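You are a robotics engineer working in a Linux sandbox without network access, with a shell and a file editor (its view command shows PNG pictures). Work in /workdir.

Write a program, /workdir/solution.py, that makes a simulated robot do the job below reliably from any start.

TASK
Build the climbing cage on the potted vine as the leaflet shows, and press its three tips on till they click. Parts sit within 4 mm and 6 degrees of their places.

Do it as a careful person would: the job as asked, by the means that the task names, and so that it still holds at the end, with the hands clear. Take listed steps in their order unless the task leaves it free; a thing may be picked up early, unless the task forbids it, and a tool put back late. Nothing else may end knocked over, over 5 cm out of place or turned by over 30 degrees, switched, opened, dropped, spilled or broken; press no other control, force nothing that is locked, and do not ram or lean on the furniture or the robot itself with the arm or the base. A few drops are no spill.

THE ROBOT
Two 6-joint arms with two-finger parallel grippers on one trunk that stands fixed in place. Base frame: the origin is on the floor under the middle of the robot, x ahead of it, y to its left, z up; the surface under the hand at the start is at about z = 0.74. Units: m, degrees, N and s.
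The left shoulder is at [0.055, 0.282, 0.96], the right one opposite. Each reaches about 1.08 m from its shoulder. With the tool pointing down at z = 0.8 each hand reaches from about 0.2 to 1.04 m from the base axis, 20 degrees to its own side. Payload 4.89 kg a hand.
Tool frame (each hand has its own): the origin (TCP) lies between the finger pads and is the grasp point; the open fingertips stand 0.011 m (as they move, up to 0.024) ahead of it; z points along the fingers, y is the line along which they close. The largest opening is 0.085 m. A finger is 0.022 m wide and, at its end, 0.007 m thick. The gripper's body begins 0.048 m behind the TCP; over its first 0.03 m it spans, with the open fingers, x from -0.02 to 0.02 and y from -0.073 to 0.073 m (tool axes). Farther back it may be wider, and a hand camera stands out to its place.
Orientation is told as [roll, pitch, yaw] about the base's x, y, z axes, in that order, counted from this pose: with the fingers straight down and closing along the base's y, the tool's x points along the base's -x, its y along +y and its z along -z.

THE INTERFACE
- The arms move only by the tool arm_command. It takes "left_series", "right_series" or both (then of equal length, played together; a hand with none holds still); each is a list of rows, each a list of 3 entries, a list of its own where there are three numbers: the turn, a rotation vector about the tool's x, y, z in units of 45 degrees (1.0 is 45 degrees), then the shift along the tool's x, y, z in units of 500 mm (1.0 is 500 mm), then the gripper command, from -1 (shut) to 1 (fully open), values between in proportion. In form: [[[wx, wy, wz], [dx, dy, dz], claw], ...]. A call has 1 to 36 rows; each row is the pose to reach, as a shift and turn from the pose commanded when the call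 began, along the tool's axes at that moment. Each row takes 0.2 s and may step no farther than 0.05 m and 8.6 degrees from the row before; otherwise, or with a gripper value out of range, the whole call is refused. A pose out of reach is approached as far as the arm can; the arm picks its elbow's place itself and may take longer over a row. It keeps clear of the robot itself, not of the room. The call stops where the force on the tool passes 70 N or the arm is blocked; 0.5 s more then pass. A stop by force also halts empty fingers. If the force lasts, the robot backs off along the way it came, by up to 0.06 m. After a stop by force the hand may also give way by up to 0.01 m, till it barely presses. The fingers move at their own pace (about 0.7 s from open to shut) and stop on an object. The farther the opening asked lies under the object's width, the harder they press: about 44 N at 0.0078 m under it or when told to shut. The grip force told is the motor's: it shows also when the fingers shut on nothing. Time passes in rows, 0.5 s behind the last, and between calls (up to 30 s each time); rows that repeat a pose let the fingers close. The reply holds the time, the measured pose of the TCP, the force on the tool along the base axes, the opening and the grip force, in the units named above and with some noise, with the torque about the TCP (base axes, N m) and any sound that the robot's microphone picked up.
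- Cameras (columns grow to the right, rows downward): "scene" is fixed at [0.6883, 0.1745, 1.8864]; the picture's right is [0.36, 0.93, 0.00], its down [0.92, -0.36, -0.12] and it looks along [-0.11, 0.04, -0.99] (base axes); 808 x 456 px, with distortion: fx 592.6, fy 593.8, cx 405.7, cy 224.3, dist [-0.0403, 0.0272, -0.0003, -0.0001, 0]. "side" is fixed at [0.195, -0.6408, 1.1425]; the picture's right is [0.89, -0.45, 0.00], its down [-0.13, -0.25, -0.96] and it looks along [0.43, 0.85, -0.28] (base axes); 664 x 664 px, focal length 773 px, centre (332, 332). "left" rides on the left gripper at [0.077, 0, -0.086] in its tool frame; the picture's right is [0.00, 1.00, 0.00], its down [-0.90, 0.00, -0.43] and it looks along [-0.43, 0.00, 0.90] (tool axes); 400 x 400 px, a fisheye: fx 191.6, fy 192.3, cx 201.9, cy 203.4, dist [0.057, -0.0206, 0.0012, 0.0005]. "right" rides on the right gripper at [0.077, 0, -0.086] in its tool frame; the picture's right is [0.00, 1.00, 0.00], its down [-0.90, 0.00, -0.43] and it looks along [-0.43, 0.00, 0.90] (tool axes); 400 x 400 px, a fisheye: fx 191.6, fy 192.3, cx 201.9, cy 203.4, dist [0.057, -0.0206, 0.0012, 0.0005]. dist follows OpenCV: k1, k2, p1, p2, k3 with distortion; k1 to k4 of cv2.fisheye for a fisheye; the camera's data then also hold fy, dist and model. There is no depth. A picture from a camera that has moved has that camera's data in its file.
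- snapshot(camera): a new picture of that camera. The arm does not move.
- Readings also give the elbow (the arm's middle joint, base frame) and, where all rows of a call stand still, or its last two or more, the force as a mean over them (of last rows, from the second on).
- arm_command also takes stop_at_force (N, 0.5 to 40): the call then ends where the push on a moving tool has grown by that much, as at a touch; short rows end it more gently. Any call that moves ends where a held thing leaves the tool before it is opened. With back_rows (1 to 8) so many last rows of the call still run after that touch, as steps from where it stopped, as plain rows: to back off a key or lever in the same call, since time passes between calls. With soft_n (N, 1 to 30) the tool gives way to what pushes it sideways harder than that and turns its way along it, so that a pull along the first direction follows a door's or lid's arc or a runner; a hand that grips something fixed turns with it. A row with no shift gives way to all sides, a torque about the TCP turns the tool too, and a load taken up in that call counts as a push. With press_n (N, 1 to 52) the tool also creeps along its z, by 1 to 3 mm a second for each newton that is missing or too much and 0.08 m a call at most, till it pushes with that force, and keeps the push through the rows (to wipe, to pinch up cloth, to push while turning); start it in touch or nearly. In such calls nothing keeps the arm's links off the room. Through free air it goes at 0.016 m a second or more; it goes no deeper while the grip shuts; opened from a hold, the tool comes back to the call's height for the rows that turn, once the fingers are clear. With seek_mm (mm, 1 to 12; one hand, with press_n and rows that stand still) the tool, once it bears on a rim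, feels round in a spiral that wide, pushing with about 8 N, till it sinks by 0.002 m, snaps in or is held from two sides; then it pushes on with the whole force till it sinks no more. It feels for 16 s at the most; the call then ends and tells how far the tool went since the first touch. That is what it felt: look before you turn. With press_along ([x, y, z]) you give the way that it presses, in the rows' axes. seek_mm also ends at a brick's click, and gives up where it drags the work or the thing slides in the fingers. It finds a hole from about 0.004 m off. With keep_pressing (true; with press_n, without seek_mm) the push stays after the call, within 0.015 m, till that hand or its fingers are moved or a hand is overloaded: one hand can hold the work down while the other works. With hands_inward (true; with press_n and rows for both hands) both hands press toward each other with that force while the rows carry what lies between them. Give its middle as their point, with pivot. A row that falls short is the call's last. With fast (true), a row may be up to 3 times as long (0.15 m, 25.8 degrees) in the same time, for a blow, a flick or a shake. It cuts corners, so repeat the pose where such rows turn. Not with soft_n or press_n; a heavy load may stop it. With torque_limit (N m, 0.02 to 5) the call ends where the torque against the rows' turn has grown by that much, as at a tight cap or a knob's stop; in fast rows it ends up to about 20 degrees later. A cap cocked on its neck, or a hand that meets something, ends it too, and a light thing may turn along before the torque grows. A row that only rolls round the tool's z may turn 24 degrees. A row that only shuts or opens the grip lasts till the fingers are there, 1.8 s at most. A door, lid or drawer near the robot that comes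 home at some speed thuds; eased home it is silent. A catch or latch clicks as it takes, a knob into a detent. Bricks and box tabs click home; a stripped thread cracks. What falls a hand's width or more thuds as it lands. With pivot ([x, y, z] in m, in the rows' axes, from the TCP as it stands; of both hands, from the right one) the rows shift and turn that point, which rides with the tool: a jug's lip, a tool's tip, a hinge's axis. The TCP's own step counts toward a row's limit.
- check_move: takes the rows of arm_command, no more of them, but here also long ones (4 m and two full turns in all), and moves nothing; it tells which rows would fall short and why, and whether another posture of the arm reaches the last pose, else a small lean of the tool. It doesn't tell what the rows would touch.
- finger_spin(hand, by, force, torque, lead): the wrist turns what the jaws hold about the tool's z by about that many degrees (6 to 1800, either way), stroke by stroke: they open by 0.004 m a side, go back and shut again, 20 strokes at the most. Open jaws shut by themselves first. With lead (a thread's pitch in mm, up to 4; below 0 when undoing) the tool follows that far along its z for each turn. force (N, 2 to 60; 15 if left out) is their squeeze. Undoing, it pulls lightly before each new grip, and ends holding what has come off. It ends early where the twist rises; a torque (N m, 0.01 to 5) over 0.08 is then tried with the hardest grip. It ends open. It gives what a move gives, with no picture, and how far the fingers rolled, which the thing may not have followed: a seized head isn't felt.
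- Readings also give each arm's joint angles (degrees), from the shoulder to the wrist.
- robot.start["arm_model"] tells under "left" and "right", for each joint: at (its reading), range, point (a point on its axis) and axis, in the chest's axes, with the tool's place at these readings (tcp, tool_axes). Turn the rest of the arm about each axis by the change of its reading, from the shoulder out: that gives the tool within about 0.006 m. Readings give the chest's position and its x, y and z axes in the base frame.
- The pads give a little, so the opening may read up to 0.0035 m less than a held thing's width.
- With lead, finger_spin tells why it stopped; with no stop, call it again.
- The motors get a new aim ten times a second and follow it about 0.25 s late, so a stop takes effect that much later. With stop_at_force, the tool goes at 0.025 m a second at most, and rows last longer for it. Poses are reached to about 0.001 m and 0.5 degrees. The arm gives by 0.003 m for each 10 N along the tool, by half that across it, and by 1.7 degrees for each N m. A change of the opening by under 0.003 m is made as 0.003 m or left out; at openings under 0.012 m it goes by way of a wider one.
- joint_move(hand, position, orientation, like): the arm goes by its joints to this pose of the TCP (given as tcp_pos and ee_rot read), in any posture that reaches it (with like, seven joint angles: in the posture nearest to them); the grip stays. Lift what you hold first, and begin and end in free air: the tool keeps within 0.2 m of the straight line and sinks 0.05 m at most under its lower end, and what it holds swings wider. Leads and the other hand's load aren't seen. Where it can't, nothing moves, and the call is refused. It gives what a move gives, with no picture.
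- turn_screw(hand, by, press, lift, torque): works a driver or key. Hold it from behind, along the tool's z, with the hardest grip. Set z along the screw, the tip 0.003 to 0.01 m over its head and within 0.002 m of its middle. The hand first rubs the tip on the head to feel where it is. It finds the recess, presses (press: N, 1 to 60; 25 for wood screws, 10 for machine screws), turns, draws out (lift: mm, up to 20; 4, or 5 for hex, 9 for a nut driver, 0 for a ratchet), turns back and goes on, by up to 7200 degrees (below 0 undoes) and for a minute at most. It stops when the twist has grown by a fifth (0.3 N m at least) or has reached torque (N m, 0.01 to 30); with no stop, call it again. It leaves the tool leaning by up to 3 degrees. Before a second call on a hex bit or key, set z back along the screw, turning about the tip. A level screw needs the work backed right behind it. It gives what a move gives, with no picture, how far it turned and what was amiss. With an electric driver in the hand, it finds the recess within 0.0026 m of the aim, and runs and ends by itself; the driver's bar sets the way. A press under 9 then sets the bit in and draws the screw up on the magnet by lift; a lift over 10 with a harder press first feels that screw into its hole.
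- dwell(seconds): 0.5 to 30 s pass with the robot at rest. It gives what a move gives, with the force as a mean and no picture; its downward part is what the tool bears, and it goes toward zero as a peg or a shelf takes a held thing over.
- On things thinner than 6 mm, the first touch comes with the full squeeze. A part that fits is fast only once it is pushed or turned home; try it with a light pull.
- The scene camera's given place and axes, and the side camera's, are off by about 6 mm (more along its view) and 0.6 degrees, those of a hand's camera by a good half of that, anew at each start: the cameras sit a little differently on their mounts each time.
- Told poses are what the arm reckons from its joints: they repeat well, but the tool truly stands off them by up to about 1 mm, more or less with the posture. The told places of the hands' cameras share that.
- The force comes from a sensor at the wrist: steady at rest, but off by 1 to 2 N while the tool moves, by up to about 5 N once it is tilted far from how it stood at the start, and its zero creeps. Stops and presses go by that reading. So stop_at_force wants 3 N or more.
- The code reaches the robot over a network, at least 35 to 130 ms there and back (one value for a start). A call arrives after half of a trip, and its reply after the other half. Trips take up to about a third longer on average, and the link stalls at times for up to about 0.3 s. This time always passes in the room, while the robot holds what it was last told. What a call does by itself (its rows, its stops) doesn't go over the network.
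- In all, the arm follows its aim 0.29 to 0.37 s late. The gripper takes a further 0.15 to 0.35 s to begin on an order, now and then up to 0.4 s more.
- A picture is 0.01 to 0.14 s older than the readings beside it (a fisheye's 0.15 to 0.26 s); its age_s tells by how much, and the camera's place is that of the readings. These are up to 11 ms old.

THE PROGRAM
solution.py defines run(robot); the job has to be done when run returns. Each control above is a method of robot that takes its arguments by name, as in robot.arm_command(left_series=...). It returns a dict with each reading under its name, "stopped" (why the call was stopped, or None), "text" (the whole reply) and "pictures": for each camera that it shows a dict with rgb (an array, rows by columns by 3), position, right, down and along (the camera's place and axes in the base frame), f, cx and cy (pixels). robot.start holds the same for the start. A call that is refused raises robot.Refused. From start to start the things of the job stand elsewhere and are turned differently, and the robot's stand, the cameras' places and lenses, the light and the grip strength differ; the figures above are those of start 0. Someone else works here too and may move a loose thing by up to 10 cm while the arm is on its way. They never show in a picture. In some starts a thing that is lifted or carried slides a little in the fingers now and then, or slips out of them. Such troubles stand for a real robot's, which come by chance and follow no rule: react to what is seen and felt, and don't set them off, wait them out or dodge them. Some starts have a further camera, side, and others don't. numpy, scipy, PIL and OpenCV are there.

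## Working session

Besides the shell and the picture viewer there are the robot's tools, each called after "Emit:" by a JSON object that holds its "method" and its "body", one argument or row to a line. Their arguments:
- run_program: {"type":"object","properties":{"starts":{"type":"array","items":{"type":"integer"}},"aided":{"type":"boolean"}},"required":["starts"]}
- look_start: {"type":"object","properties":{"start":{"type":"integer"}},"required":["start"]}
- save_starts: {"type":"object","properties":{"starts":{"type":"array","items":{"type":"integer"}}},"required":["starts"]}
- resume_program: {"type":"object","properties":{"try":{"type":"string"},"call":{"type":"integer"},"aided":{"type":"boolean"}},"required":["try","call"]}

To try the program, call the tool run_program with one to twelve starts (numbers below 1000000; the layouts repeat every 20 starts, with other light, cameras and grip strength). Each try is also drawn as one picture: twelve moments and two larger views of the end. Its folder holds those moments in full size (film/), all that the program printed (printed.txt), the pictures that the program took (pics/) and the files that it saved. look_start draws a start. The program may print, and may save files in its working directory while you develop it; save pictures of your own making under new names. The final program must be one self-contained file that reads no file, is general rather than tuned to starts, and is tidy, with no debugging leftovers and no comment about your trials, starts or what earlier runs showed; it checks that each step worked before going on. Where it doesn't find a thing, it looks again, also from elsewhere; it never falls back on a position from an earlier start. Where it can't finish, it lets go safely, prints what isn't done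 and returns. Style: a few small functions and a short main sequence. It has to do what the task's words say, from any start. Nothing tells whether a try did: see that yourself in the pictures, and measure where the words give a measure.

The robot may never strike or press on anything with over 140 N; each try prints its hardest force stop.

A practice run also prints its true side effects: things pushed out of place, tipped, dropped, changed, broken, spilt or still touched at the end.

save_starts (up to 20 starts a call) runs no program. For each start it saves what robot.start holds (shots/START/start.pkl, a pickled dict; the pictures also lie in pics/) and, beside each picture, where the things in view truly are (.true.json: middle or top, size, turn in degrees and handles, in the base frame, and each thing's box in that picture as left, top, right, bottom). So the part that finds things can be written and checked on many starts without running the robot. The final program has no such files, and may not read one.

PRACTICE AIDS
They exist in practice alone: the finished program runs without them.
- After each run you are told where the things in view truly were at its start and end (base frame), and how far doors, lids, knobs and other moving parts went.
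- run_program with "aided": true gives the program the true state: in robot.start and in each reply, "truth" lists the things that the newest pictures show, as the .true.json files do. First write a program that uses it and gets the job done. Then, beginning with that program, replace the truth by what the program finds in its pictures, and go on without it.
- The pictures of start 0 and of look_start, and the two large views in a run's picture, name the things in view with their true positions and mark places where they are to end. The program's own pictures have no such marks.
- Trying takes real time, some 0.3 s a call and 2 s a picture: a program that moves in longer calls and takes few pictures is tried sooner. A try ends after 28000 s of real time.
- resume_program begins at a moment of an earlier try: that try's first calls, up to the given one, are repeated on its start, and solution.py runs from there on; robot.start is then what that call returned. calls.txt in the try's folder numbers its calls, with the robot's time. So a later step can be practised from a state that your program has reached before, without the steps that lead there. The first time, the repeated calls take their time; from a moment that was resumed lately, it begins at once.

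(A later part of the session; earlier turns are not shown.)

```bash
cd /workdir && cat src/f_task.py
```

```text
# ---------------------------------------------------------------- choosing grasps

def keel_down(part):
    """A round part's pose, spun so that its x axis points as far down as it can."""
    if part.kind is HOOP or lean(part.pose) < 10:
        return part.pose
    return part.pose @ spun(bearing(-part.pose[2, :2]))


def span(kind, grasp):
    """How wide the part is between the pads."""
    return 28 * MM if abs(grasp[2, 1]) > 0.7 else kind.width


def best_goal(bench, hand, kind, grasp, places, rise):
    """The best way to bring a part, held so, to one of the places: (merit, the part's pose there)."""
    space = Space(bench, hand, span(kind, grasp) + 10 * MM)
    goals = [place @ spun(a) for place in places for a in range(0, 360, 120 if kind is HOOP else 15)]
    tools = [goal @ grasp for goal in goals]
    merits = [space.merit(tool, shifted(tool, rise * UP), backed(tool, 50 * MM))
              + 5 * hand.side * unit((wrist(tool) - bench.pot.middle)[:2])[1] for tool in tools]
    return max(zip(merits, goals), key=lambda option: option[0], default=(-np.inf, None))


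def ranked_grasps(bench, hand, part, grasps):
    """The grasps that there is room for, the best first: (merit, grasp)."""
    spaces = {width: Space(bench, hand, width + 12 * MM, [part]) for width in {span(part.kind, g) for _, g in grasps}}
    options, start = [], keel_down(part)
    for cost, grasp in grasps:
        tool, space = start @ grasp, spaces[span(part.kind, grasp)]
        options.append((space.merit(tool, backed(tool, 50 * MM), shifted(tool, 40 * MM * UP)) - cost, grasp))
    return sorted((option for option in options if option[0] > -np.inf), key=lambda option: -option[0])


def best_grasp(bench, hand, part, grasps, places):
    """The grasp that has the most room both here and at one of the places, or None."""
    options = ((merit + best_goal(bench, hand, part.kind, grasp, places, 70 * MM)[0], grasp)
               for merit, grasp in ranked_grasps(bench, hand, part, grasps))
    options = islice((option for option in options if option[0] > -np.inf), 8)
    return max(options, key=lambda option: option[0], default=(0, None))[1]


def bare_places(bench, kind):
    """Places on the table in front with room for a part of the kind."""
    balls, size = bench.obstacles(), np.ptp(kind.core, axis=0).max() / 2 + 55 * MM
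    for x, across in product((0.47, 0.54, 0.40) if kind is HOOP else (0.40, 0.34, 0.47), (0.27, 0.19, 0.35, 0.12, 0.43)):
        place = np.array([x, bench.pot.pose[1, 3] + (across if kind is HOOP else -across), 0])
        floor = bench.floor(place + np.outer([0, size], [1, 0, 0]))
        if np.linalg.norm(balls[:, :2] - place[:2], axis=1).min() > size and np.ptp(floor) < MM:
            yield place + floor[0] * UP


def free_spots(bench, kind):
    """Poses for laying a part down so that it can be taken for mounting."""
    lying = np.eye(4) if kind is HOOP else pose(kind.width / 2 * UP, turn("y", 90)) @ pose(-kind.core.mean(0))
    spots = (pose(place) @ spun(heading) @ lying for place in bare_places(bench, kind) for heading in (0, -40, -80, 40))
    usable = (s for s in spots if ranked_grasps(bench, bench.hands_for(s[:3, 3])[0], Part(kind, s), kind.grasps))
    return [shifted(spot, 1.5 * MM * UP) for spot in islice(usable, 6)]


def best_stroke(bench, hand, part):
    """First and last pose for shut fingers to push the part to where it has more room, or None."""
    around, beside = Space(bench, hand, 0), Space(bench, hand, 0, [part])
    balls, options = bench.obstacles([part]), []

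    def room(by):
        return np.min(np.linalg.norm(part.core[:, None] + by - balls[:, :3], axis=-1) - balls[:, 3])

    for way in range(0, 360, 15):
        push = turn("z", way)[:, 0]
        gain = min(room(55 * MM * push), 70 * MM) - room(0)
        if gain < 5 * MM or room(15 * MM * push) < room(0) - 2 * MM:
            continue
        behind = np.max((part.middle - part.core) @ push) + part.kind.width / 2 + 17 * MM
        for heading, tilt in product(range(way, way + 360, 30), (0, 30, 45, 60)):
            fingertips = part.middle - behind * push + (tilt / 6 - 6) * MM * UP
            first = backed(pose(fingertips, tool_axes(heading, tilt)), FINGER_REACH)
            stroke = [shifted(first, share * 65 * MM * push) for share in np.linspace(0, 1, 5)]
            merit = around.merit(first, backed(first, 50 * MM))
            if merit > -np.inf and beside.merit(*stroke) > -np.inf:
                options.append((merit + gain / MM / 2, stroke[::4]))
    return max(options, key=lambda option: option[0], default=(0, None))[1]


def next_post(bench, hand, kind):
    """The farthest post that still lacks such a part."""
    return max(bench.free_posts(kind), key=lambda post: np.linalg.norm(bench.seat(kind, post)[0][:3, 3] - hand.base))


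def posts_under(bench, kind, part_pose):
    """The free posts (one at most) whose spigots are inside a part at that pose."""
    seats = {post: bench.seat(kind, post) for post in bench.free_posts(kind)}
    return [post for post, (seat, standing) in seats.items() if lean(part_pose) < 10
            and apart(part_pose, shifted(seat, 0.3 * standing * UP)) < 0.45 * standing]


# ---------------------------------------------------------------- taking and laying down

def holds(hand):
    return hand.load is not None and hand.gap > hand.load.kind.width - 4 * MM


def take(bench, hand, part, grasp):
    """Shuts the fingers on a loose part."""
    tool, width = keel_down(part) @ grasp, span(part.kind, grasp)
    hand.opening = width + 12 * MM
    travel(bench, hand, backed(tool, 50 * MM))
    seen = Part(part.kind, part.pose)
    fit([seen], [hand.look().among(bench.things([part]))], slack(1.5, 2), (4, 3, 2))
    if seen.match < 0.45 or np.linalg.norm(seen.middle - part.middle) > 3 * MM:
        raise Trouble(f"the {part.kind.name} is not where it was")
    hand.move(backed(tool, 20 * MM), step=10 * MM)
    reached = hand.feel(tool, 6, 2.5 * MM) < 4 * MM
    held = np.linalg.inv(hand.tool) @ keel_down(part)
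    if reached:
        hand.grip(0)
    if not reached or abs(hand.gap - width) > 3.5 * MM:
        hand.grip(width + 12 * MM)
        raise Trouble(f"the fingers missed the {part.kind.name}")
    bench.loose.remove(part)
    part.pose, part.holder, hand.load = held, hand, part


def check_hold(hand):
    if not holds(hand):
        raise Trouble(f"the {hand.load.kind.name} slipped out")


def lift(hand):
    for step in (4 * MM, 10 * MM):
        hand.follow(hand.way([shifted(hand.tool, 25 * MM * UP)], step))
        check_hold(hand)


def let_go(bench, hand):
    """Opens the fingers a little and draws them back; the part counts as loose again."""
    part, hand.load = hand.load, None
    part.pose, part.holder = hand.tool @ part.pose, None
    bench.loose.append(part)
    hand.grip(hand.gap + 10 * MM)
    hand.move(backed(hand.tool, 50 * MM), step=8 * MM)
    hand.opening = NARROW


def laying_poses(bench, hand):
    """Tool poses that have the held part just over the table: fit for taking it up again at first, then any."""
    kind, grasp = hand.load.kind, np.linalg.inv(hand.load.pose)
    spots = free_spots(bench, kind)
    for height in (0, 5 * MM, 15 * MM):
        merit, spot = best_goal(bench, hand, kind, grasp, [shifted(s, height * UP) for s in spots], 50 * MM)
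        if merit > -np.inf:
            yield spot @ grasp
    ahead = max(FINGER_REACH, apply(hand.load.pose, kind.skin[:, :3])[:, 2].max())
    for place in bare_places(bench, kind):
        yield pose(place + ahead * UP, TOOL_DOWN)


def lay_down(bench, hand):
    park(bench, hand.other)
    if not arrive(bench, hand, (shifted(tool, 30 * MM * UP) for tool in laying_poses(bench, hand))):
        raise Trouble(f"there is no room to lay the {hand.load.kind.name} down")
    hand.feel(shifted(hand.tool, -47 * MM * UP), 4)
    let_go(bench, hand)
    bench.left_at = bench.loose[-1].middle


def shove(bench, hand, part):
    """Pushes a part that is too hemmed in to be grasped into the open; tells whether there was a way to."""
    stroke = best_stroke(bench, hand, part)
    if stroke:
        park(bench, hand.other)
        hand.opening = 0
        travel(bench, hand, backed(stroke[0], 50 * MM))
        if hand.feel(stroke[0], 4, 3 * MM) < 4 * MM:
            hand.feel(stroke[1], 4, 3 * MM)
        hand.move(backed(hand.tool, 50 * MM), step=8 * MM)
        hand.opening, bench.left_at = NARROW, stroke[1][:3, 3]
        bench.loose.remove(part)
    return bool(stroke)


def take_for_mounting(bench, hand, part):
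    """Takes the part in a grasp fit for mounting it, after laying it elsewhere if need be; tells whether it could."""
    kind = part.kind
    for _ in range(3):
        if not inspect(bench, hand, part):
            raise Trouble(f"the {kind.name} is not where it was")
        post, = posts_under(bench, kind, part.pose) or [next_post(bench, hand, kind)]
        grasp = best_grasp(bench, hand, part, kind.grasps, [bench.seat(kind, post)[0]])
        if grasp is not None:
            take(bench, hand, part, grasp)
            return True
        grasp = best_grasp(bench, hand, part, kind.rough_grasps, free_spots(bench, kind))
        if grasp is None:
            return False
        take(bench, hand, part, grasp)
        lift(hand)
        lay_down(bench, hand)
    return False


def fetch(bench, kind):
    """Gives the hand that has taken a part of the kind; one that lies on the pot comes first."""
    for _ in range(4):
        while bench.missing(kind) > 0:
            search(bench, kind)
        parts = [part for part in bench.loose if part.kind is kind]
        parts.sort(key=lambda part: (np.linalg.norm((part.middle - bench.pot.middle)[:2]) > 65 * MM, part.middle[1]))
        options = [(hand, part) for part in parts for hand in bench.hands_for(part.middle)]
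        for hand, part in options:
            if take_for_mounting(bench, hand, part):
                return hand
        if not any(shove(bench, hand, part) for hand, part in options):
            break
    raise Trouble(f"there is no room to take a {kind.name}")


# ---------------------------------------------------------------- mounting

def look_with_both(bench, hand, reaches):
    part, pictures = hand.load, [hand.look(), hand.other.snapshot()]
    check_hold(hand)
    former = part.pose
    for swing in (0, 20, -20):
        part.pose = pose(15 * MM * UP, turn("y", swing)) @ pose(-15 * MM * UP) @ former
        if measure(bench, pictures, part, reaches) and part.match > 0.5:
            return
    part.pose = former
    raise Trouble(f"the {part.kind.name} and the cage can't be made out")


def line_up(bench, hand, post, spin):
    """Brings the held part right over its spigots; gives the tool's pose for the part seated."""
    part = hand.load
    for attempt in range(5):
        look_with_both(bench, hand, WIDE_REACHES[2 * bool(attempt):])
        seat, standing = bench.seat(part.kind, post)
        tool = seat @ spin @ np.linalg.inv(part.pose)
        now, hover = hand.tool @ part.pose, shifted(seat, (standing + 7 * MM) * UP)
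        if apart(now, hover) < 2 * MM and lean(now) < 1.5 + 0.5 * attempt:
            return tool
        hand.move(shifted(tool, (standing + 7 * MM) * UP), step=5 * MM)
    raise Trouble(f"the {part.kind.name} won't line up")


def try_on(bench, hand, post, view):
    """Lowers the held part onto its spigots, with the other hand's camera looking on."""
    part = hand.load
    seat, standing = bench.seat(part.kind, post)
    merit, goal = best_goal(bench, hand, part.kind, np.linalg.inv(part.pose), [seat], 70 * MM)
    if merit == -np.inf:
        raise Trouble(f"there is no room to mount the {part.kind.name}")
    hover = shifted(goal @ np.linalg.inv(part.pose), (standing + 28 * MM) * UP)
    rise = max(bench.obstacles()[:, 2].max() - seat[2, 3] - standing, 0)
    travel(bench, hand, *(shifted(hover, share * rise * UP) for share in (1, 0.5, 0)))
    if hand.feel(hover, 5, 5 * MM) > 4 * MM:
        raise Trouble(f"something is in the way of the {part.kind.name}")
    watch(bench, hand.other, seat[:3, 3] + standing * UP, view)
    for _ in range(2):
        tool = line_up(bench, hand, post, np.linalg.inv(seat) @ goal)
        hand.move(shifted(tool, (standing + 3 * MM) * UP), step=2 * MM)
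        if hand.feel(shifted(tool, -2 * MM * UP), 5) < (13 if part.kind is TIP else 7) * MM and holds(hand):
            return
        hand.move(shifted(tool, (standing + 7 * MM) * UP), step=4 * MM)
    raise Trouble(f"the {part.kind.name} won't go on")


def set_on(bench, hand, post):
    """Tries the part on, a second time with the cage found anew and watched from elsewhere."""
    lift(hand)
    try:
        try_on(bench, hand, post, 0)
    except Trouble:
        check_hold(hand)
        lift(hand)
        check_pot(bench, hand.other)
        park(bench, hand.other)
        try_on(bench, hand, post, 1)


def press_home(bench, hand):
    """Pushes the held tip down; tells whether it clicked."""
    heard = len(bench.link.heard)
    for force in (20, 30):
        hand.feel(shifted(hand.tool, -35 * MM * UP), force, MM)
        if any("snap" in sound or "click" in sound for sound in bench.link.heard[heard:]):
            return True
    return False


def mount(bench, hand):
    """Puts the held part in its place and sees that it sits there."""
    part, kind = hand.load, hand.load.kind
    posts = posts_under(bench, kind, hand.tool @ part.pose)
    post, = posts or [next_post(bench, hand, kind)]
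    if posts and kind is TIP:
        watch(bench, hand.other, bench.seat(kind, post)[0][:3, 3])
    else:
        set_on(bench, hand, post)
    clicked = kind is TIP and press_home(bench, hand)
    let_go(bench, hand)
    measure(bench, [hand.look(), hand.other.snapshot()], part)
    in_place = apart(part.pose, bench.seat(kind, post)[0]) < 3.5 * MM and lean(part.pose) < UPRIGHT
    if not (clicked or in_place and part.match > 0.5):
        raise Trouble(f"the {kind.name} does not sit in its place")
    bench.loose.remove(part)
    bench.mounted.append((post, part))


# ---------------------------------------------------------------- the job

def stand_back(bench):
    """Draws the hands back from whatever they were at and parks them."""
    for hand in bench.hands:
        if hand.load and not holds(hand):
            bench.left_at, hand.load = hand.tool[:3, 3], None
            hand.grip(NARROW)
        if hand.load:
            lift(hand)
        elif Space(bench, hand, hand.gap).room(hand.tool) < 15 * MM or hand.tool[2, 3] < TABLE + 0.06:
            hand.move(backed(hand.tool, 50 * MM), step=8 * MM)
        hand.opening = 0 if hand.load else NARROW
    for hand in sorted(bench.hands, key=lambda hand: -hand.side * hand.tool[1, 3]):
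        park(bench, hand)


def empty_hands(bench):
    for hand in bench.hands:
        if holds(hand):
            lay_down(bench, hand)


def build(bench):
    """Takes its bearings, then mounts what is still to be mounted."""
    stand_back(bench)
    check_stakes(bench, locate_pot(bench))
    empty_hands(bench)
    locate_parts(bench)
    for kind in LEAFLET[len(bench.mounted):]:
        mount(bench, fetch(bench, kind))


def run(robot):
    bench, setbacks = Bench(robot), []
    while len(bench.mounted) < len(LEAFLET) and setbacks.count(len(bench.mounted)) < PATIENCE:
        try:
            build(bench)
        except Trouble as trouble:
            print(f"Setback: {trouble}.")
            setbacks.append(len(bench.mounted))
    for step in (stand_back, empty_hands, stand_back):
        with suppress(Trouble):
            step(bench)
    undone = [kind.name for kind in LEAFLET[len(bench.mounted):]]
    print(f"Not mounted: {', '.join(undone)}." if undone else "The cage is built and its tips are pressed on.")
```

```bash
cd /workdir && cat src/a_geom.py src/b_shapes.py
```

```text
"""Builds the climbing cage on the potted vine: long stakes, hoop, short stakes, hoop, tips.

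Parts are found by fitting their outlines to the pictures of the hand cameras. One hand mounts a part
while the other's camera looks on. After any setback the robot stands back, looks afresh and goes on.
"""
import re
from contextlib import suppress
from copy import copy
from dataclasses import dataclass
from itertools import islice, product, takewhile
from typing import Callable

import cv2
import numpy as np
from scipy.linalg import block_diag
from scipy.spatial.transform import Rotation

MM = 0.001
UP = np.array([0.0, 0.0, 1.0])
TOOL_DOWN = np.diag([-1.0, 1.0, -1.0])


class Trouble(Exception):
    """A step did not work out."""


# ---------------------------------------------------------------- poses

def unit(v):
    return v / np.maximum(np.linalg.norm(v, axis=-1, keepdims=True), 1e-12)


def pose(place=(0, 0, 0), axes=np.eye(3)):
    result = np.eye(4)
    result[:3, :3], result[:3, 3] = axes, place
    return result


def turn(order, *degrees):
    return Rotation.from_euler(order, np.squeeze(degrees), degrees=True).as_matrix()


def spun(degrees):
    return pose(axes=turn("z", degrees))


def nudge(step):
    """The pose of a shift (step[:3]) and a rotation vector (step[3:])."""
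    return pose(step[:3], cv2.Rodrigues(np.asarray(step[3:], float))[0])


def slack(shift, tilt, spin=None, rise=None):
    """The nudges that a pose may take, as columns; given in mm and degrees."""
    return np.diag(np.r_[np.array([shift, shift, rise or shift]) * MM, np.radians([tilt, tilt, spin or tilt])])


def riding(rider, frame):
    """The matrix that turns nudges of the frame into those of a pose that rides on it."""
    seen = np.linalg.inv(rider) @ frame
    axes = seen[:3, :3]
    return np.block([[axes, np.cross(seen[:3, 3], axes.T).T], [0 * axes, axes]])


def shifted(start, by):
    return pose(by) @ start


def apply(frame, points):
    return points @ frame[:3, :3].T + frame[:3, 3]


def bearing(v):
    return np.degrees(np.arctan2(v[1], v[0]))


def wrapped(degrees, period=360):
    return (degrees + period / 2) % period - period / 2


def lean(part_pose, against=UP):
    return np.degrees(np.arccos(np.clip(part_pose[:3, 2] @ against, -1, 1)))


def apart(a, b):
    return np.linalg.norm(a[:3, 3] - b[:3, 3])


# ---------------------------------------------------------------- colours (white-balanced pixels)

def ramp(x, zero, one):
    return np.clip((x - zero) / (one - zero), 0, 1)


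def chroma(rgb):
    """How much greener than red, and greener than blue, the pixels are."""
    logs = np.log(rgb + 0.04)
    return logs[..., 1] - logs[..., 0], logs[..., 1] - logs[..., 2]


def green(rgb):
    u, v = chroma(rgb)
    return ramp(u - 0.2 * np.maximum(v - 0.55, 0), 0.12, 0.22) * ramp(v, 0.03, 0.15)


def lime(rgb):
    u, v = chroma(rgb)
    return ramp(v, 0.25, 0.5) * ramp(u, -0.1, 0) * ramp(u, 0.24, 0.15)


def orange(rgb):
    u, v = chroma(rgb)
    return ramp(-u - 0.12 * v, 0.2, 0.4)


# ---------------------------------------------------------------- the kit

TABLE = 0.74
BOARD_HEIGHT = 9 * MM
BOARD_HALF = np.array([85, 95]) * MM
PEG_PITCH = 62 * MM
CAGE_RADIUS = 55 * MM
PEG_SEAT = 90 * MM
SPIGOT = 28 * MM
HOOP_HEIGHT = 12 * MM
FINGER_REACH = 24 * MM
FINGER_HALF = 11 * MM
THIRDS = np.array([turn("z", 120 * i)[:, 0] for i in range(3)])


@dataclass(eq=False)
class Kind:
    name: str
    colour: Callable
    skin: np.ndarray        # surface points with their normals
    core: np.ndarray        # points well inside
    width: float            # across, where the fingers hold it
    attitudes: list         # ways to lie, as poses about a point inside it
    grasps: list = ()       # (cost, tool pose in the part's frame), good for mounting it
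    rough_grasps: list = ()  # the same, good only for laying it down elsewhere
    shoulder: float = 0.0   # height of the foot of its spigot


@dataclass(eq=False)
class Part:
    kind: Kind
    pose: np.ndarray        # in the base frame, or in the tool frame while held
    holder: object = None   # the hand that holds it
    match: float = 0.0      # share of its outline that the last fit found
    edges: int = 0          # number of outline points that the last fit found
    either_way: bool = False  # it fits the pictures about as well end for end

    @property
    def core(self):
        return apply(self.pose, self.kind.core)

    @property
    def middle(self):
        return self.core.mean(0)

    @property
    def evidence(self):
        return self.match ** 2 * self.edges

    def overlaps(self, other):
        return np.linalg.norm(self.core[:, None] - other.core, axis=-1).min() < 7 * MM


def lathe(profile, centre=(0, 0, 0)):
    """Surface points with their normals of a (radius, height) profile in mm, turned about z."""
    profile = np.array(profile, float)
    runs = np.diff(profile, axis=0)
    slopes = np.unwrap(np.arctan2(-runs[:, 0], runs[:, 1]))
    stations = []
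    for start, run, slope, following in zip(profile, runs, slopes, [*slopes[1:], -np.inf]):
        count = max(1, round(np.linalg.norm(run) / 1.2))
        stations += [(*(start + run * (k + 0.5) / count), slope) for k in range(count)]
        stations += [(*(start + run), s) for s in np.arange(slope + 0.05, max(slope, following), 0.1)]
    r, h, s = np.array(stations).T[:, :, None]
    a = np.linspace(0, 2 * np.pi, int(max(60, 4 * r.max())), endpoint=False)
    points = np.stack([r * np.cos(a), r * np.sin(a), h + 0 * a], -1) * MM + centre
    normals = np.stack([np.cos(s) * np.cos(a), np.cos(s) * np.sin(a), np.sin(s) + 0 * a], -1)
    return np.concatenate([points, normals], -1).reshape(-1, 6)


def stake_skin(foot, shoulder, centre=(0, 0, 0)):
    return lathe([(6, foot), (7.5, foot), (7.5, shoulder), (4, shoulder), (4, shoulder + 21),
                  (2.9, shoulder + 26), (1.5, shoulder + 28), (1, shoulder + 28)], centre)


def along_axis(low, high):
    return np.outer(np.arange(low, high + 1, 6) * MM, UP)


def attitudes(anchor, leans, step, spins=(0,)):
    """Poses with the part's anchor point at the origin, leaning every way, about step degrees apart."""
    return [pose(axes=turn("yz", tilt, heading)) @ spun(spin) @ pose(-np.array(anchor) * MM) for tilt in leans
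            for heading in np.linspace(0, 360, max(1, round(360 * np.sin(np.radians(tilt)) / step)), endpoint=False)
            for spin in spins]


def tool_axes(heading, tilt, spin=0):
    """Fingers down, tilted toward the heading; without spin the camera is on the low side."""
    return turn("yz", -tilt, heading) @ TOOL_DOWN @ turn("z", spin)


def slant_grasps(*choices):
    """From all round the part: the leading corner of the pads that deep past its axis, at that height."""
    return [(cost, spun(heading) @ pose(np.array([depth, 0, height]) * MM, tool_axes(0, tilt))
             @ pose([FINGER_HALF, 0, -FINGER_REACH]))
            for cost, tilt, depth, height in choices for heading in range(0, 360, 15)]


def top_grasps(heights, depths, tilts, spins, cost=0):
    """On a lying part: the fingertips that deep past the point of its axis at that height."""
    return [(cost + abs(heading) / 10 + abs(tilt - 90) / 15 + abs(height - heights[0]) / 6 + 1.5 * (depths[0] - depth),
             pose(height * MM * UP, tool_axes(heading, tilt, spin)) @ pose((depth * MM - FINGER_REACH) * UP))
            for heading, tilt, spin, depth, height in product((0, -18, 18, -40, 40), tilts, spins, depths, heights)]


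def make_stake(name, colour, shoulder):
    grasps = slant_grasps((0, 30, 17, shoulder - 30), (3, 40, 17, shoulder - 28), (12, 45, 6, shoulder - 16))
    rough = top_grasps((shoulder / 2, 14, shoulder - 12), (6, 3), range(30, 151, 20), (0, 180))
    return Kind(name, colour, stake_skin(0, shoulder), along_axis(4, shoulder + 22), 15 * MM,
                attitudes((0, 0, shoulder / 2 + 10), range(0, 166, 10), 10), grasps, rough, shoulder * MM)


def make_hoop():
    ring = lathe([(55, 0), (59, 0), (59, 12), (51, 12), (51, 0), (55, 0)])
    eyes = np.vstack([lathe([(5, 0), (10, 0), (10, 12), (5, 12)], CAGE_RADIUS * d) for d in THIRDS])
    core = np.array([turn("z", a) @ [55, 0, 6] for a in range(0, 360, 10) if a % 120] +
                    [turn("z", a) @ [r, 0, 6] for a in (0, 120, 240) for r in (48, 62)]) * MM
    grasps = [(6 * (off != 60) + tilt / 3,
               spun(eye + off) @ pose([CAGE_RADIUS, 0, (2 + tilt / 6) * MM], tool_axes(side, tilt))
               @ pose(-FINGER_REACH * UP))
              for off, eye, side, tilt in product((60, 35, 85), (0, 120, 240), (90, -90), (0, 22))]
    return Kind("hoop", green, np.vstack([ring, eyes]), core, 8 * MM,
                attitudes((48, 0, 6), range(0, 61, 12), 18, range(0, 360, 8)), grasps, grasps)


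def make_tip():
    dome = [(10 * np.cos(a), 18 + 10 * np.sin(a)) for a in np.linspace(0, 1.5, 16)]
    skin = lathe([(5, 0), (10, 0), *dome])
    grasps = slant_grasps((0, 45, 8.5, 17.5), (3, 55, 8.5, 19.5), (7, 45, 6, 15.5))
    rough = top_grasps((10, 3, 19), (8, 5, 2.5), range(30, 151, 20), (0, 180))
    rough += [(cost + abs(aside) + abs(askew) / 3, grasp @ pose([aside * MM, 0, 0]) @ spun(askew))
              for cost, grasp in top_grasps([14], (8, 5), [90], (90, -90), 5)
              for aside, askew in product((0, -2.5, 2.5, -5, 5), (0, -10, 10))]
    return Kind("tip", orange, skin, along_axis(8, 20), 20 * MM,
                attitudes((0, 0, 14), (90, 0, 50, 130), 36), grasps, rough)


def make_pot():
    """The pot is known by its three pegs; its frame lies on the table."""
    skin = np.vstack([stake_skin(79, 90, CAGE_RADIUS * d) for d in THIRDS])
    core = np.vstack([along_axis(84, 110) + CAGE_RADIUS * d for d in THIRDS])
    return Kind("potted vine", green, skin, core, 15 * MM, attitudes((55, 0, 90), [0], 1, range(0, 360, 5)))


LONG_STAKE = make_stake("long stake", green, 100)
SHORT_STAKE = make_stake("short stake", lime, 65)
HOOP, TIP, POT = make_hoop(), make_tip(), make_pot()
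LEAFLET = [LONG_STAKE] * 3 + [HOOP] + [SHORT_STAKE] * 3 + [HOOP] + [TIP] * 3

HOOP_LEVELS = (190 * MM, 267 * MM)
LEVELS = {LONG_STAKE: PEG_SEAT, SHORT_STAKE: 202 * MM, TIP: 279 * MM}
```

```bash
cd /workdir && cat src/d_arm.py
```

```text
# ---------------------------------------------------------------- the hands

WIDEST = 85 * MM
NARROW = 20 * MM
PATIENCE = 5                # setbacks at one part before giving up
SHELF = (0.64, 1.26)        # no joint of an arm goes both beyond this x and above this z


def backed(tool, distance):
    return tool @ pose(-distance * UP)


def wrist(tool):
    return tool[:3, 3] - 0.242 * tool[:3, 2]


class Link:
    """The robot, with its newest readings and all that it has heard."""

    def __init__(self, robot):
        self.robot, self.reply, self.heard = robot, robot.start, []

    def ask(self, control, **arguments):
        try:
            reply = getattr(self.robot, control)(**arguments)
        except self.robot.Refused as refusal:
            raise Trouble(f"{control} was refused: {refusal}") from refusal
        self.reply = {**self.reply, **reply}
        self.heard += re.findall(r"heard: (.*)", reply["text"])
        return reply


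class Hand:
    def __init__(self, link, name):
        self.link, self.name = link, name
        self.side = 1 if name == "left" else -1
        self.base = np.add(link.reply["chest position"], link.reply["arm_model"][name]["point"][0])
        self.rest = pose([0.40, 0.09 + 0.42 * self.side, 1.08], tool_axes(0, 0))
        self.mount, self.calibrated = np.eye(4), False
        self.opening = NARROW
        self.load = self.other = None

    def read(self, what):
        return np.array(self.link.reply[f"{self.name}_{what}"])

    @property
    def tool(self):
        return pose(self.read("tcp_pos"), turn("xyz", self.read("ee_rot")) @ TOOL_DOWN)

    @property
    def gap(self):
        return float(self.read("finger_gap"))

    def body(self):
        """The hand and forearm as balls (x, y, z, radius)."""
        grip = np.array([(0, y, z, r) for y, z, r in ((12, 5, 22), (-12, 5, 22), (30, -45, 35), (-30, -45, 35),
                                                      (0, -100, 55), (0, -160, 55))] + [(80, 0, -105, 30)]) * MM
        joints = self.posture(self.tool)[0]
        return np.r_[np.c_[apply(self.tool, grip[:, :3]), grip[:, 3]], np.c_[joints, np.full(len(joints), 0.065)]]

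    def posture(self, tool):
        """For a tool pose: points of the wrist and forearm, the arm's stretch, its heading, the wrist's roll."""
        out = (wrist(tool) - self.base)[:2]
        heading = bearing(out) + self.side * np.degrees(np.arcsin(0.134 / max(np.linalg.norm(out), 0.135)))
        normal = turn("z", heading)[:, 1]
        forward = unit(np.cross(tool[:3, 2], normal))
        knuckle = wrist(tool) - 0.1 * forward
        reach = knuckle + self.side * 0.134 * normal - self.base
        stretch = np.linalg.norm(reach)
        elbow = reach / 2 + np.cross(unit(reach), normal) * np.sqrt(max(0.409 ** 2 - stretch ** 2 / 4, 0))
        forearm = self.base + reach + np.outer([0, 0.2, 0.4, 0.6], elbow - reach)
        roll = bearing([-tool[:3, 0] @ forward, tool[:3, 1] @ forward])
        return np.vstack([wrist(tool), knuckle, forearm]), stretch, heading, -roll

    def line(self, start, end, step=30 * MM):
        """Poses from start to end; the hand turns the way that keeps the wrist's roll in range."""
        ends = []
        for tool in (start, end):
            swing = Rotation.align_vectors([tool[:3, 2]], [-UP])[0]
            _, _, heading, roll = self.posture(tool)
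            yaw = heading + roll + wrapped(bearing(swing.inv().apply(-tool[:3, 0])) - heading - roll)
            ends.append(np.r_[tool[:3, 3], swing.as_rotvec(degrees=True), yaw])
        change = ends[1] - ends[0]
        count = int(max(apart(start, end) / step, (np.linalg.norm(change[3:6]) + abs(change[6])) / 7)) + 1
        return [pose(x[:3], Rotation.from_rotvec(x[3:6], degrees=True).as_matrix() @ tool_axes(x[6], 0))
                for x in np.linspace(*ends, count + 1)[1:]]

    def way(self, goals, step=30 * MM):
        path = [self.tool]
        for goal in goals:
            path += self.line(path[-1], goal, step)
        return path[1:]

    def series(self, path):
        """The poses as the robot's rows; their turn may grow beyond half a turn."""
        rows, turned = [], np.zeros(3)
        for step in np.linalg.inv(self.tool) @ path:
            least = Rotation.from_matrix(step[:3, :3]).as_rotvec(degrees=True)
            turned = min(least, least - 360 * unit(least), key=lambda other: np.linalg.norm(other - turned))
            rows.append([(turned / 45).tolist(), (step[:3, 3] / 0.5).tolist(), 2 * self.opening / WIDEST - 1])
        return {f"{self.name}_series": rows}

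    def reaches(self, *goals):
        """Whether the robot says that the arm can go that way."""
        path = self.way(goals)
        rows = self.series(path[::-(len(path) // 36 + 1)][::-1])
        return "fall short" not in self.link.ask("check_move", **rows)["text"]

    def follow(self, path, **options):
        """Runs along the poses; tells whether the hand got there unstopped."""
        size = 36 if options else 22
        for first in range(0, len(path), size):
            goals = path[first:first + size]
            reply = self.link.ask("arm_command", **self.series(goals), **options)
            if reply["stopped"] or apart(self.tool, goals[-1]) > 8 * MM:
                return False
        return True

    def move(self, *goals, step=30 * MM):
        if not self.follow(self.way(goals, step)):
            raise Trouble(f"the {self.name} hand did not get there: {self.link.reply['stopped']}")

    def feel(self, goal, force, step=1.2 * MM):
        """Creeps toward the goal till it meets that force; tells how far it stayed short."""
        self.follow(self.line(self.tool, goal, step), stop_at_force=force)
        return apart(self.tool, goal)

    def grip(self, opening):
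        self.opening = opening
        self.follow([self.tool])

    def snapshot(self):
        return Picture(self, self.link.ask("snapshot", camera=self.name)["pictures"][self.name])

    def look(self):
        self.link.ask("dwell", seconds=0.5)
        return self.snapshot()


# ---------------------------------------------------------------- what stands where

class Bench:
    """What is known of the table."""

    def __init__(self, robot):
        self.link = Link(robot)
        self.hands = left, right = Hand(self.link, "left"), Hand(self.link, "right")
        left.other, right.other = right, left
        self.pot = None
        self.board = None
        self.loose = []
        self.mounted = []       # (post, part) in the leaflet's order; hoops have no post
        self.left_at = None     # where a part was last laid down or lost
        self.phantoms = []      # parts that a closer look did not bear out

    def cage(self):
        return [self.pot] + [part for _, part in self.mounted] if self.pot else []

    def things(self, but=()):
        return [part for part in self.cage() + self.loose if part not in but]

    def missing(self, kind):
        """How many parts of the kind are neither mounted nor known to lie somewhere."""
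        return LEAFLET.count(kind) - sum(part.kind is kind for part in self.things())

    def free_posts(self, kind):
        return [None] if kind is HOOP else sorted({0, 1, 2} - {p for p, part in self.mounted if part.kind is kind})

    def hands_for(self, place):
        """The hands that may reach the place, first the one on its side of the pot."""
        hands = self.hands if place[1] > self.pot.pose[1, 3] else self.hands[::-1]
        return [hand for hand in hands if hand is hands[0] or np.linalg.norm(place - hand.base) < 0.85]

    def floor(self, points):
        """The height under the points: of the table, the stake board or the things along the back."""
        if self.board is None:
            return np.full(len(points), TABLE)
        local = apply(np.linalg.inv(self.board), points)
        behind = points[:, 0] - self.board[0, 3] - BOARD_HALF[0] - 60 * MM
        back = np.clip(2.7 * behind, 0, np.where(points[:, 1] > self.pot.pose[1, 3], 0.27, 0.05))
        for part in self.loose if back.any() else ():
            back *= np.linalg.norm(points[:, :2] - part.pose[:2, 3], axis=1) > 60 * MM
        return self.board[2, 3] - BOARD_HEIGHT * (abs(local[:, :2]) > BOARD_HALF + 2 * MM).any(1) + back

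    def obstacles(self, but=()):
        """Everything in the way, as balls (x, y, z, radius)."""
        groups = [(part.core, part.kind.width / 2 + MM) for part in self.things(but)]
        if self.pot:
            wall = [turn("z", a) @ [r, 0, z] for a in range(0, 360, 10) for r, z in ((66, 78), (64, 60), (58, 30))]
            soil = [turn("z", a) @ [r, 0, 68] for a in range(0, 360, 20) for r in (20, 40, 55)]
            leaves = [turn("z", a) @ [r, 0, z] for a in (60, 180, 300) for r, z in ((36, 130), (15, 152))]
            groups += [(apply(self.pot.pose, np.array(points) * MM), radius * MM)
                       for points, radius in ((wall + soil, 9), (leaves, 15))]
        if self.board is not None:
            pegs = np.array(list(product((0, 58 * MM), (-PEG_PITCH, 0, PEG_PITCH), (5 * MM, 14 * MM))))
            groups.append((apply(self.board, pegs), 5 * MM))
        return np.vstack([np.zeros((0, 4))] + [np.c_[points, np.full(len(points), r)] for points, r in groups])

    def home(self, kind, post, tier=None):
        """Where that part belongs by the leaflet; tier counts the parts of its kind below it."""
        if kind is HOOP:
            tier = sum(part.kind is HOOP for _, part in self.mounted) if tier is None else tier
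            return self.pot.pose @ pose(HOOP_LEVELS[tier] * UP)
        return self.pot.pose @ pose(CAGE_RADIUS * THIRDS[post] + LEVELS[kind] * UP)

    def seat(self, kind, post):
        """Where that part belongs as the spigots were last seen, and how far they stand above that."""
        if kind is LONG_STAKE:
            return self.home(kind, post), SPIGOT
        stakes = {p: part for p, part in self.mounted if part.kind.shoulder}
        tops = np.array([apply(stakes[p].pose, (stakes[p].kind.shoulder + 22 * MM) * UP) for p in range(3)])
        if kind is not HOOP:
            return pose(tops[post] + (HOOP_HEIGHT - 22 * MM) * UP), SPIGOT - HOOP_HEIGHT
        around = np.sum(((tops - tops.mean(0)) @ [1, 1j, 0]) / (THIRDS @ [1, 1j, 0]))
        return pose(tops.mean(0) - 22 * MM * UP) @ spun(np.degrees(np.angle(around))), SPIGOT

    def straighten(self):
        """Takes the mounted parts to be just where the leaflet has them."""
        for index, (post, part) in enumerate(self.mounted):
            part.pose = self.home(part.kind, post, LEAFLET[:index].count(HOOP))


class Space:
    """Judges poses of one hand, opened so far, against what is on the bench."""

    def __init__(self, bench, hand, opening, but=(), load=None):
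        self.bench, self.hand, self.load = bench, hand, load
        self.balls = np.r_[bench.obstacles(but), hand.other.body()]
        self.boxes = hand_boxes(opening)
        self.corners = np.vstack([box_points(box, 3) for box in self.boxes])
        self.tolerated = np.maximum(self.excess(hand.tool, hand.posture(hand.tool)) + 2 * MM, 0)

    def excess(self, tool, posture):
        """How far the pose goes beyond each limit of the arm and of the room; a degree counts as a millimetre."""
        (joints, stretch, _, roll), corners = posture, apply(tool, self.corners)
        return np.array([(112 - lean(tool)) * MM, (abs(roll) - 168) * MM, 0.29 - stretch, stretch - 0.795,
                         0.24 - np.linalg.norm(joints[0, :2] - self.hand.base[:2]),
                         np.min(joints[:, ::2] - SHELF, axis=1).max(), joints[:, 0].max() - 0.86,
                         np.max(self.bench.floor(corners) - corners[:, 2]) - MM, TABLE + 0.1 - joints[:, 2].min()])

    def room(self, tool):
        """The least distance to anything in the way; negative if the pose oversteps a limit more than the hand does."""
        posture = self.hand.posture(tool)
        if np.any(self.excess(tool, posture) > self.tolerated):
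            return -1.0
        joints = posture[0]
        local = apply(np.linalg.inv(tool), self.balls[:, :3])[:, None]
        outside = np.maximum(np.maximum(self.boxes[:, 0] - local, local - self.boxes[:, 1]), 0)
        gaps = [np.linalg.norm(outside, axis=-1), np.linalg.norm(self.balls[:, None, :3] - joints, axis=-1) - 0.065]
        if self.load:
            core = apply(tool @ self.load.pose, self.load.kind.core)
            gaps.append(np.linalg.norm(self.balls[:, None, :3] - core, axis=-1) - self.load.kind.width / 2)
        return np.min(np.hstack(gaps).min(1) - self.balls[:, 3])

    def merit(self, *tools):
        """Higher for poses with more room and an easier posture; -inf if one of them can't be had."""
        room = 1.0
        for tool in tools:
            room = min(room, self.room(tool))
            if room < MM:
                return -np.inf
        _, stretch, heading, roll = self.hand.posture(tools[0])
        backward = max(-turn("z", heading)[:, 0] @ tools[0][:3, 2], 0)
        return 14 * np.tanh(room / (12 * MM)) - (roll / 60) ** 2 - 6 * backward - 60 * max(stretch - 0.72, 0)


def routes(hand, goal):
    """Ways to the goal, as lists of poses: fairly straight at first, then over the top, round the front or side."""
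    start, (low, high) = hand.tool, sorted((hand.tool[2, 3], goal[2, 3]))
    line = hand.line(start, goal, 5 * MM)
    midway = line[(len(line) - 1) // 2]
    yield [shifted(midway, (high - midway[2, 3]) * UP), goal]
    yield [goal]
    detours = (0, 0), (0.07, 0), (0.15, 0), (0, 0.12), (0.12, 0.12)
    for (back, aside), height in product(detours, np.arange(low, max(1.19, low + 0.05), 0.04)):
        yield [shifted(end, [-back * (end[0, 3] > 0.38), hand.side * aside, max(height - end[2, 3], 0)])
               for end in (start, goal)] + [goal]
    for offset in product((0.08, 0.16, -0.08), (0, 0.1, -0.1), (0, 0.08)):
        yield [shifted(midway, offset), goal]


def free_route(bench, hand, goal):
    """A way to the goal that the arm can go with room to spare, more so away from its ends; or None."""
    space = Space(bench, hand, max(hand.opening, hand.gap * bool(hand.load)), load=hand.load)
    ends = [(end, 0.8 * space.room(end)) for end in (hand.tool, goal)]
    for spare, widening in ((15 * MM, 0.1), (5 * MM, 0)):
        for route in routes(hand, goal):
            if all(space.room(tool) >= min(spare, *(room + widening * apart(tool, end) for end, room in ends))
                   for tool in hand.way(route, 15 * MM)[::-1]) and hand.reaches(*route):
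                return route
    return None


def arrive(bench, hand, goals):
    """Takes the hand to the first of the goals that it can get to; tells whether there was one."""
    route = next(filter(None, (free_route(bench, hand, goal) for goal in goals)), None)
    if route:
        hand.move(*route, step=(16 if hand.load else 30) * MM)
    return bool(route)


def travel(bench, hand, *goals):
    if not arrive(bench, hand, goals):
        raise Trouble(f"there is no free way for the {hand.name} hand")


def park(bench, hand):
    """Takes the hand out of the way as far as it can; where it stays, the other hand plans round it."""
    if apart(hand.tool, hand.rest) > 10 * MM:
        arrive(bench, hand, (shifted(hand.rest, [ahead, 0, 0]) for ahead in (0, 0.1)))
```

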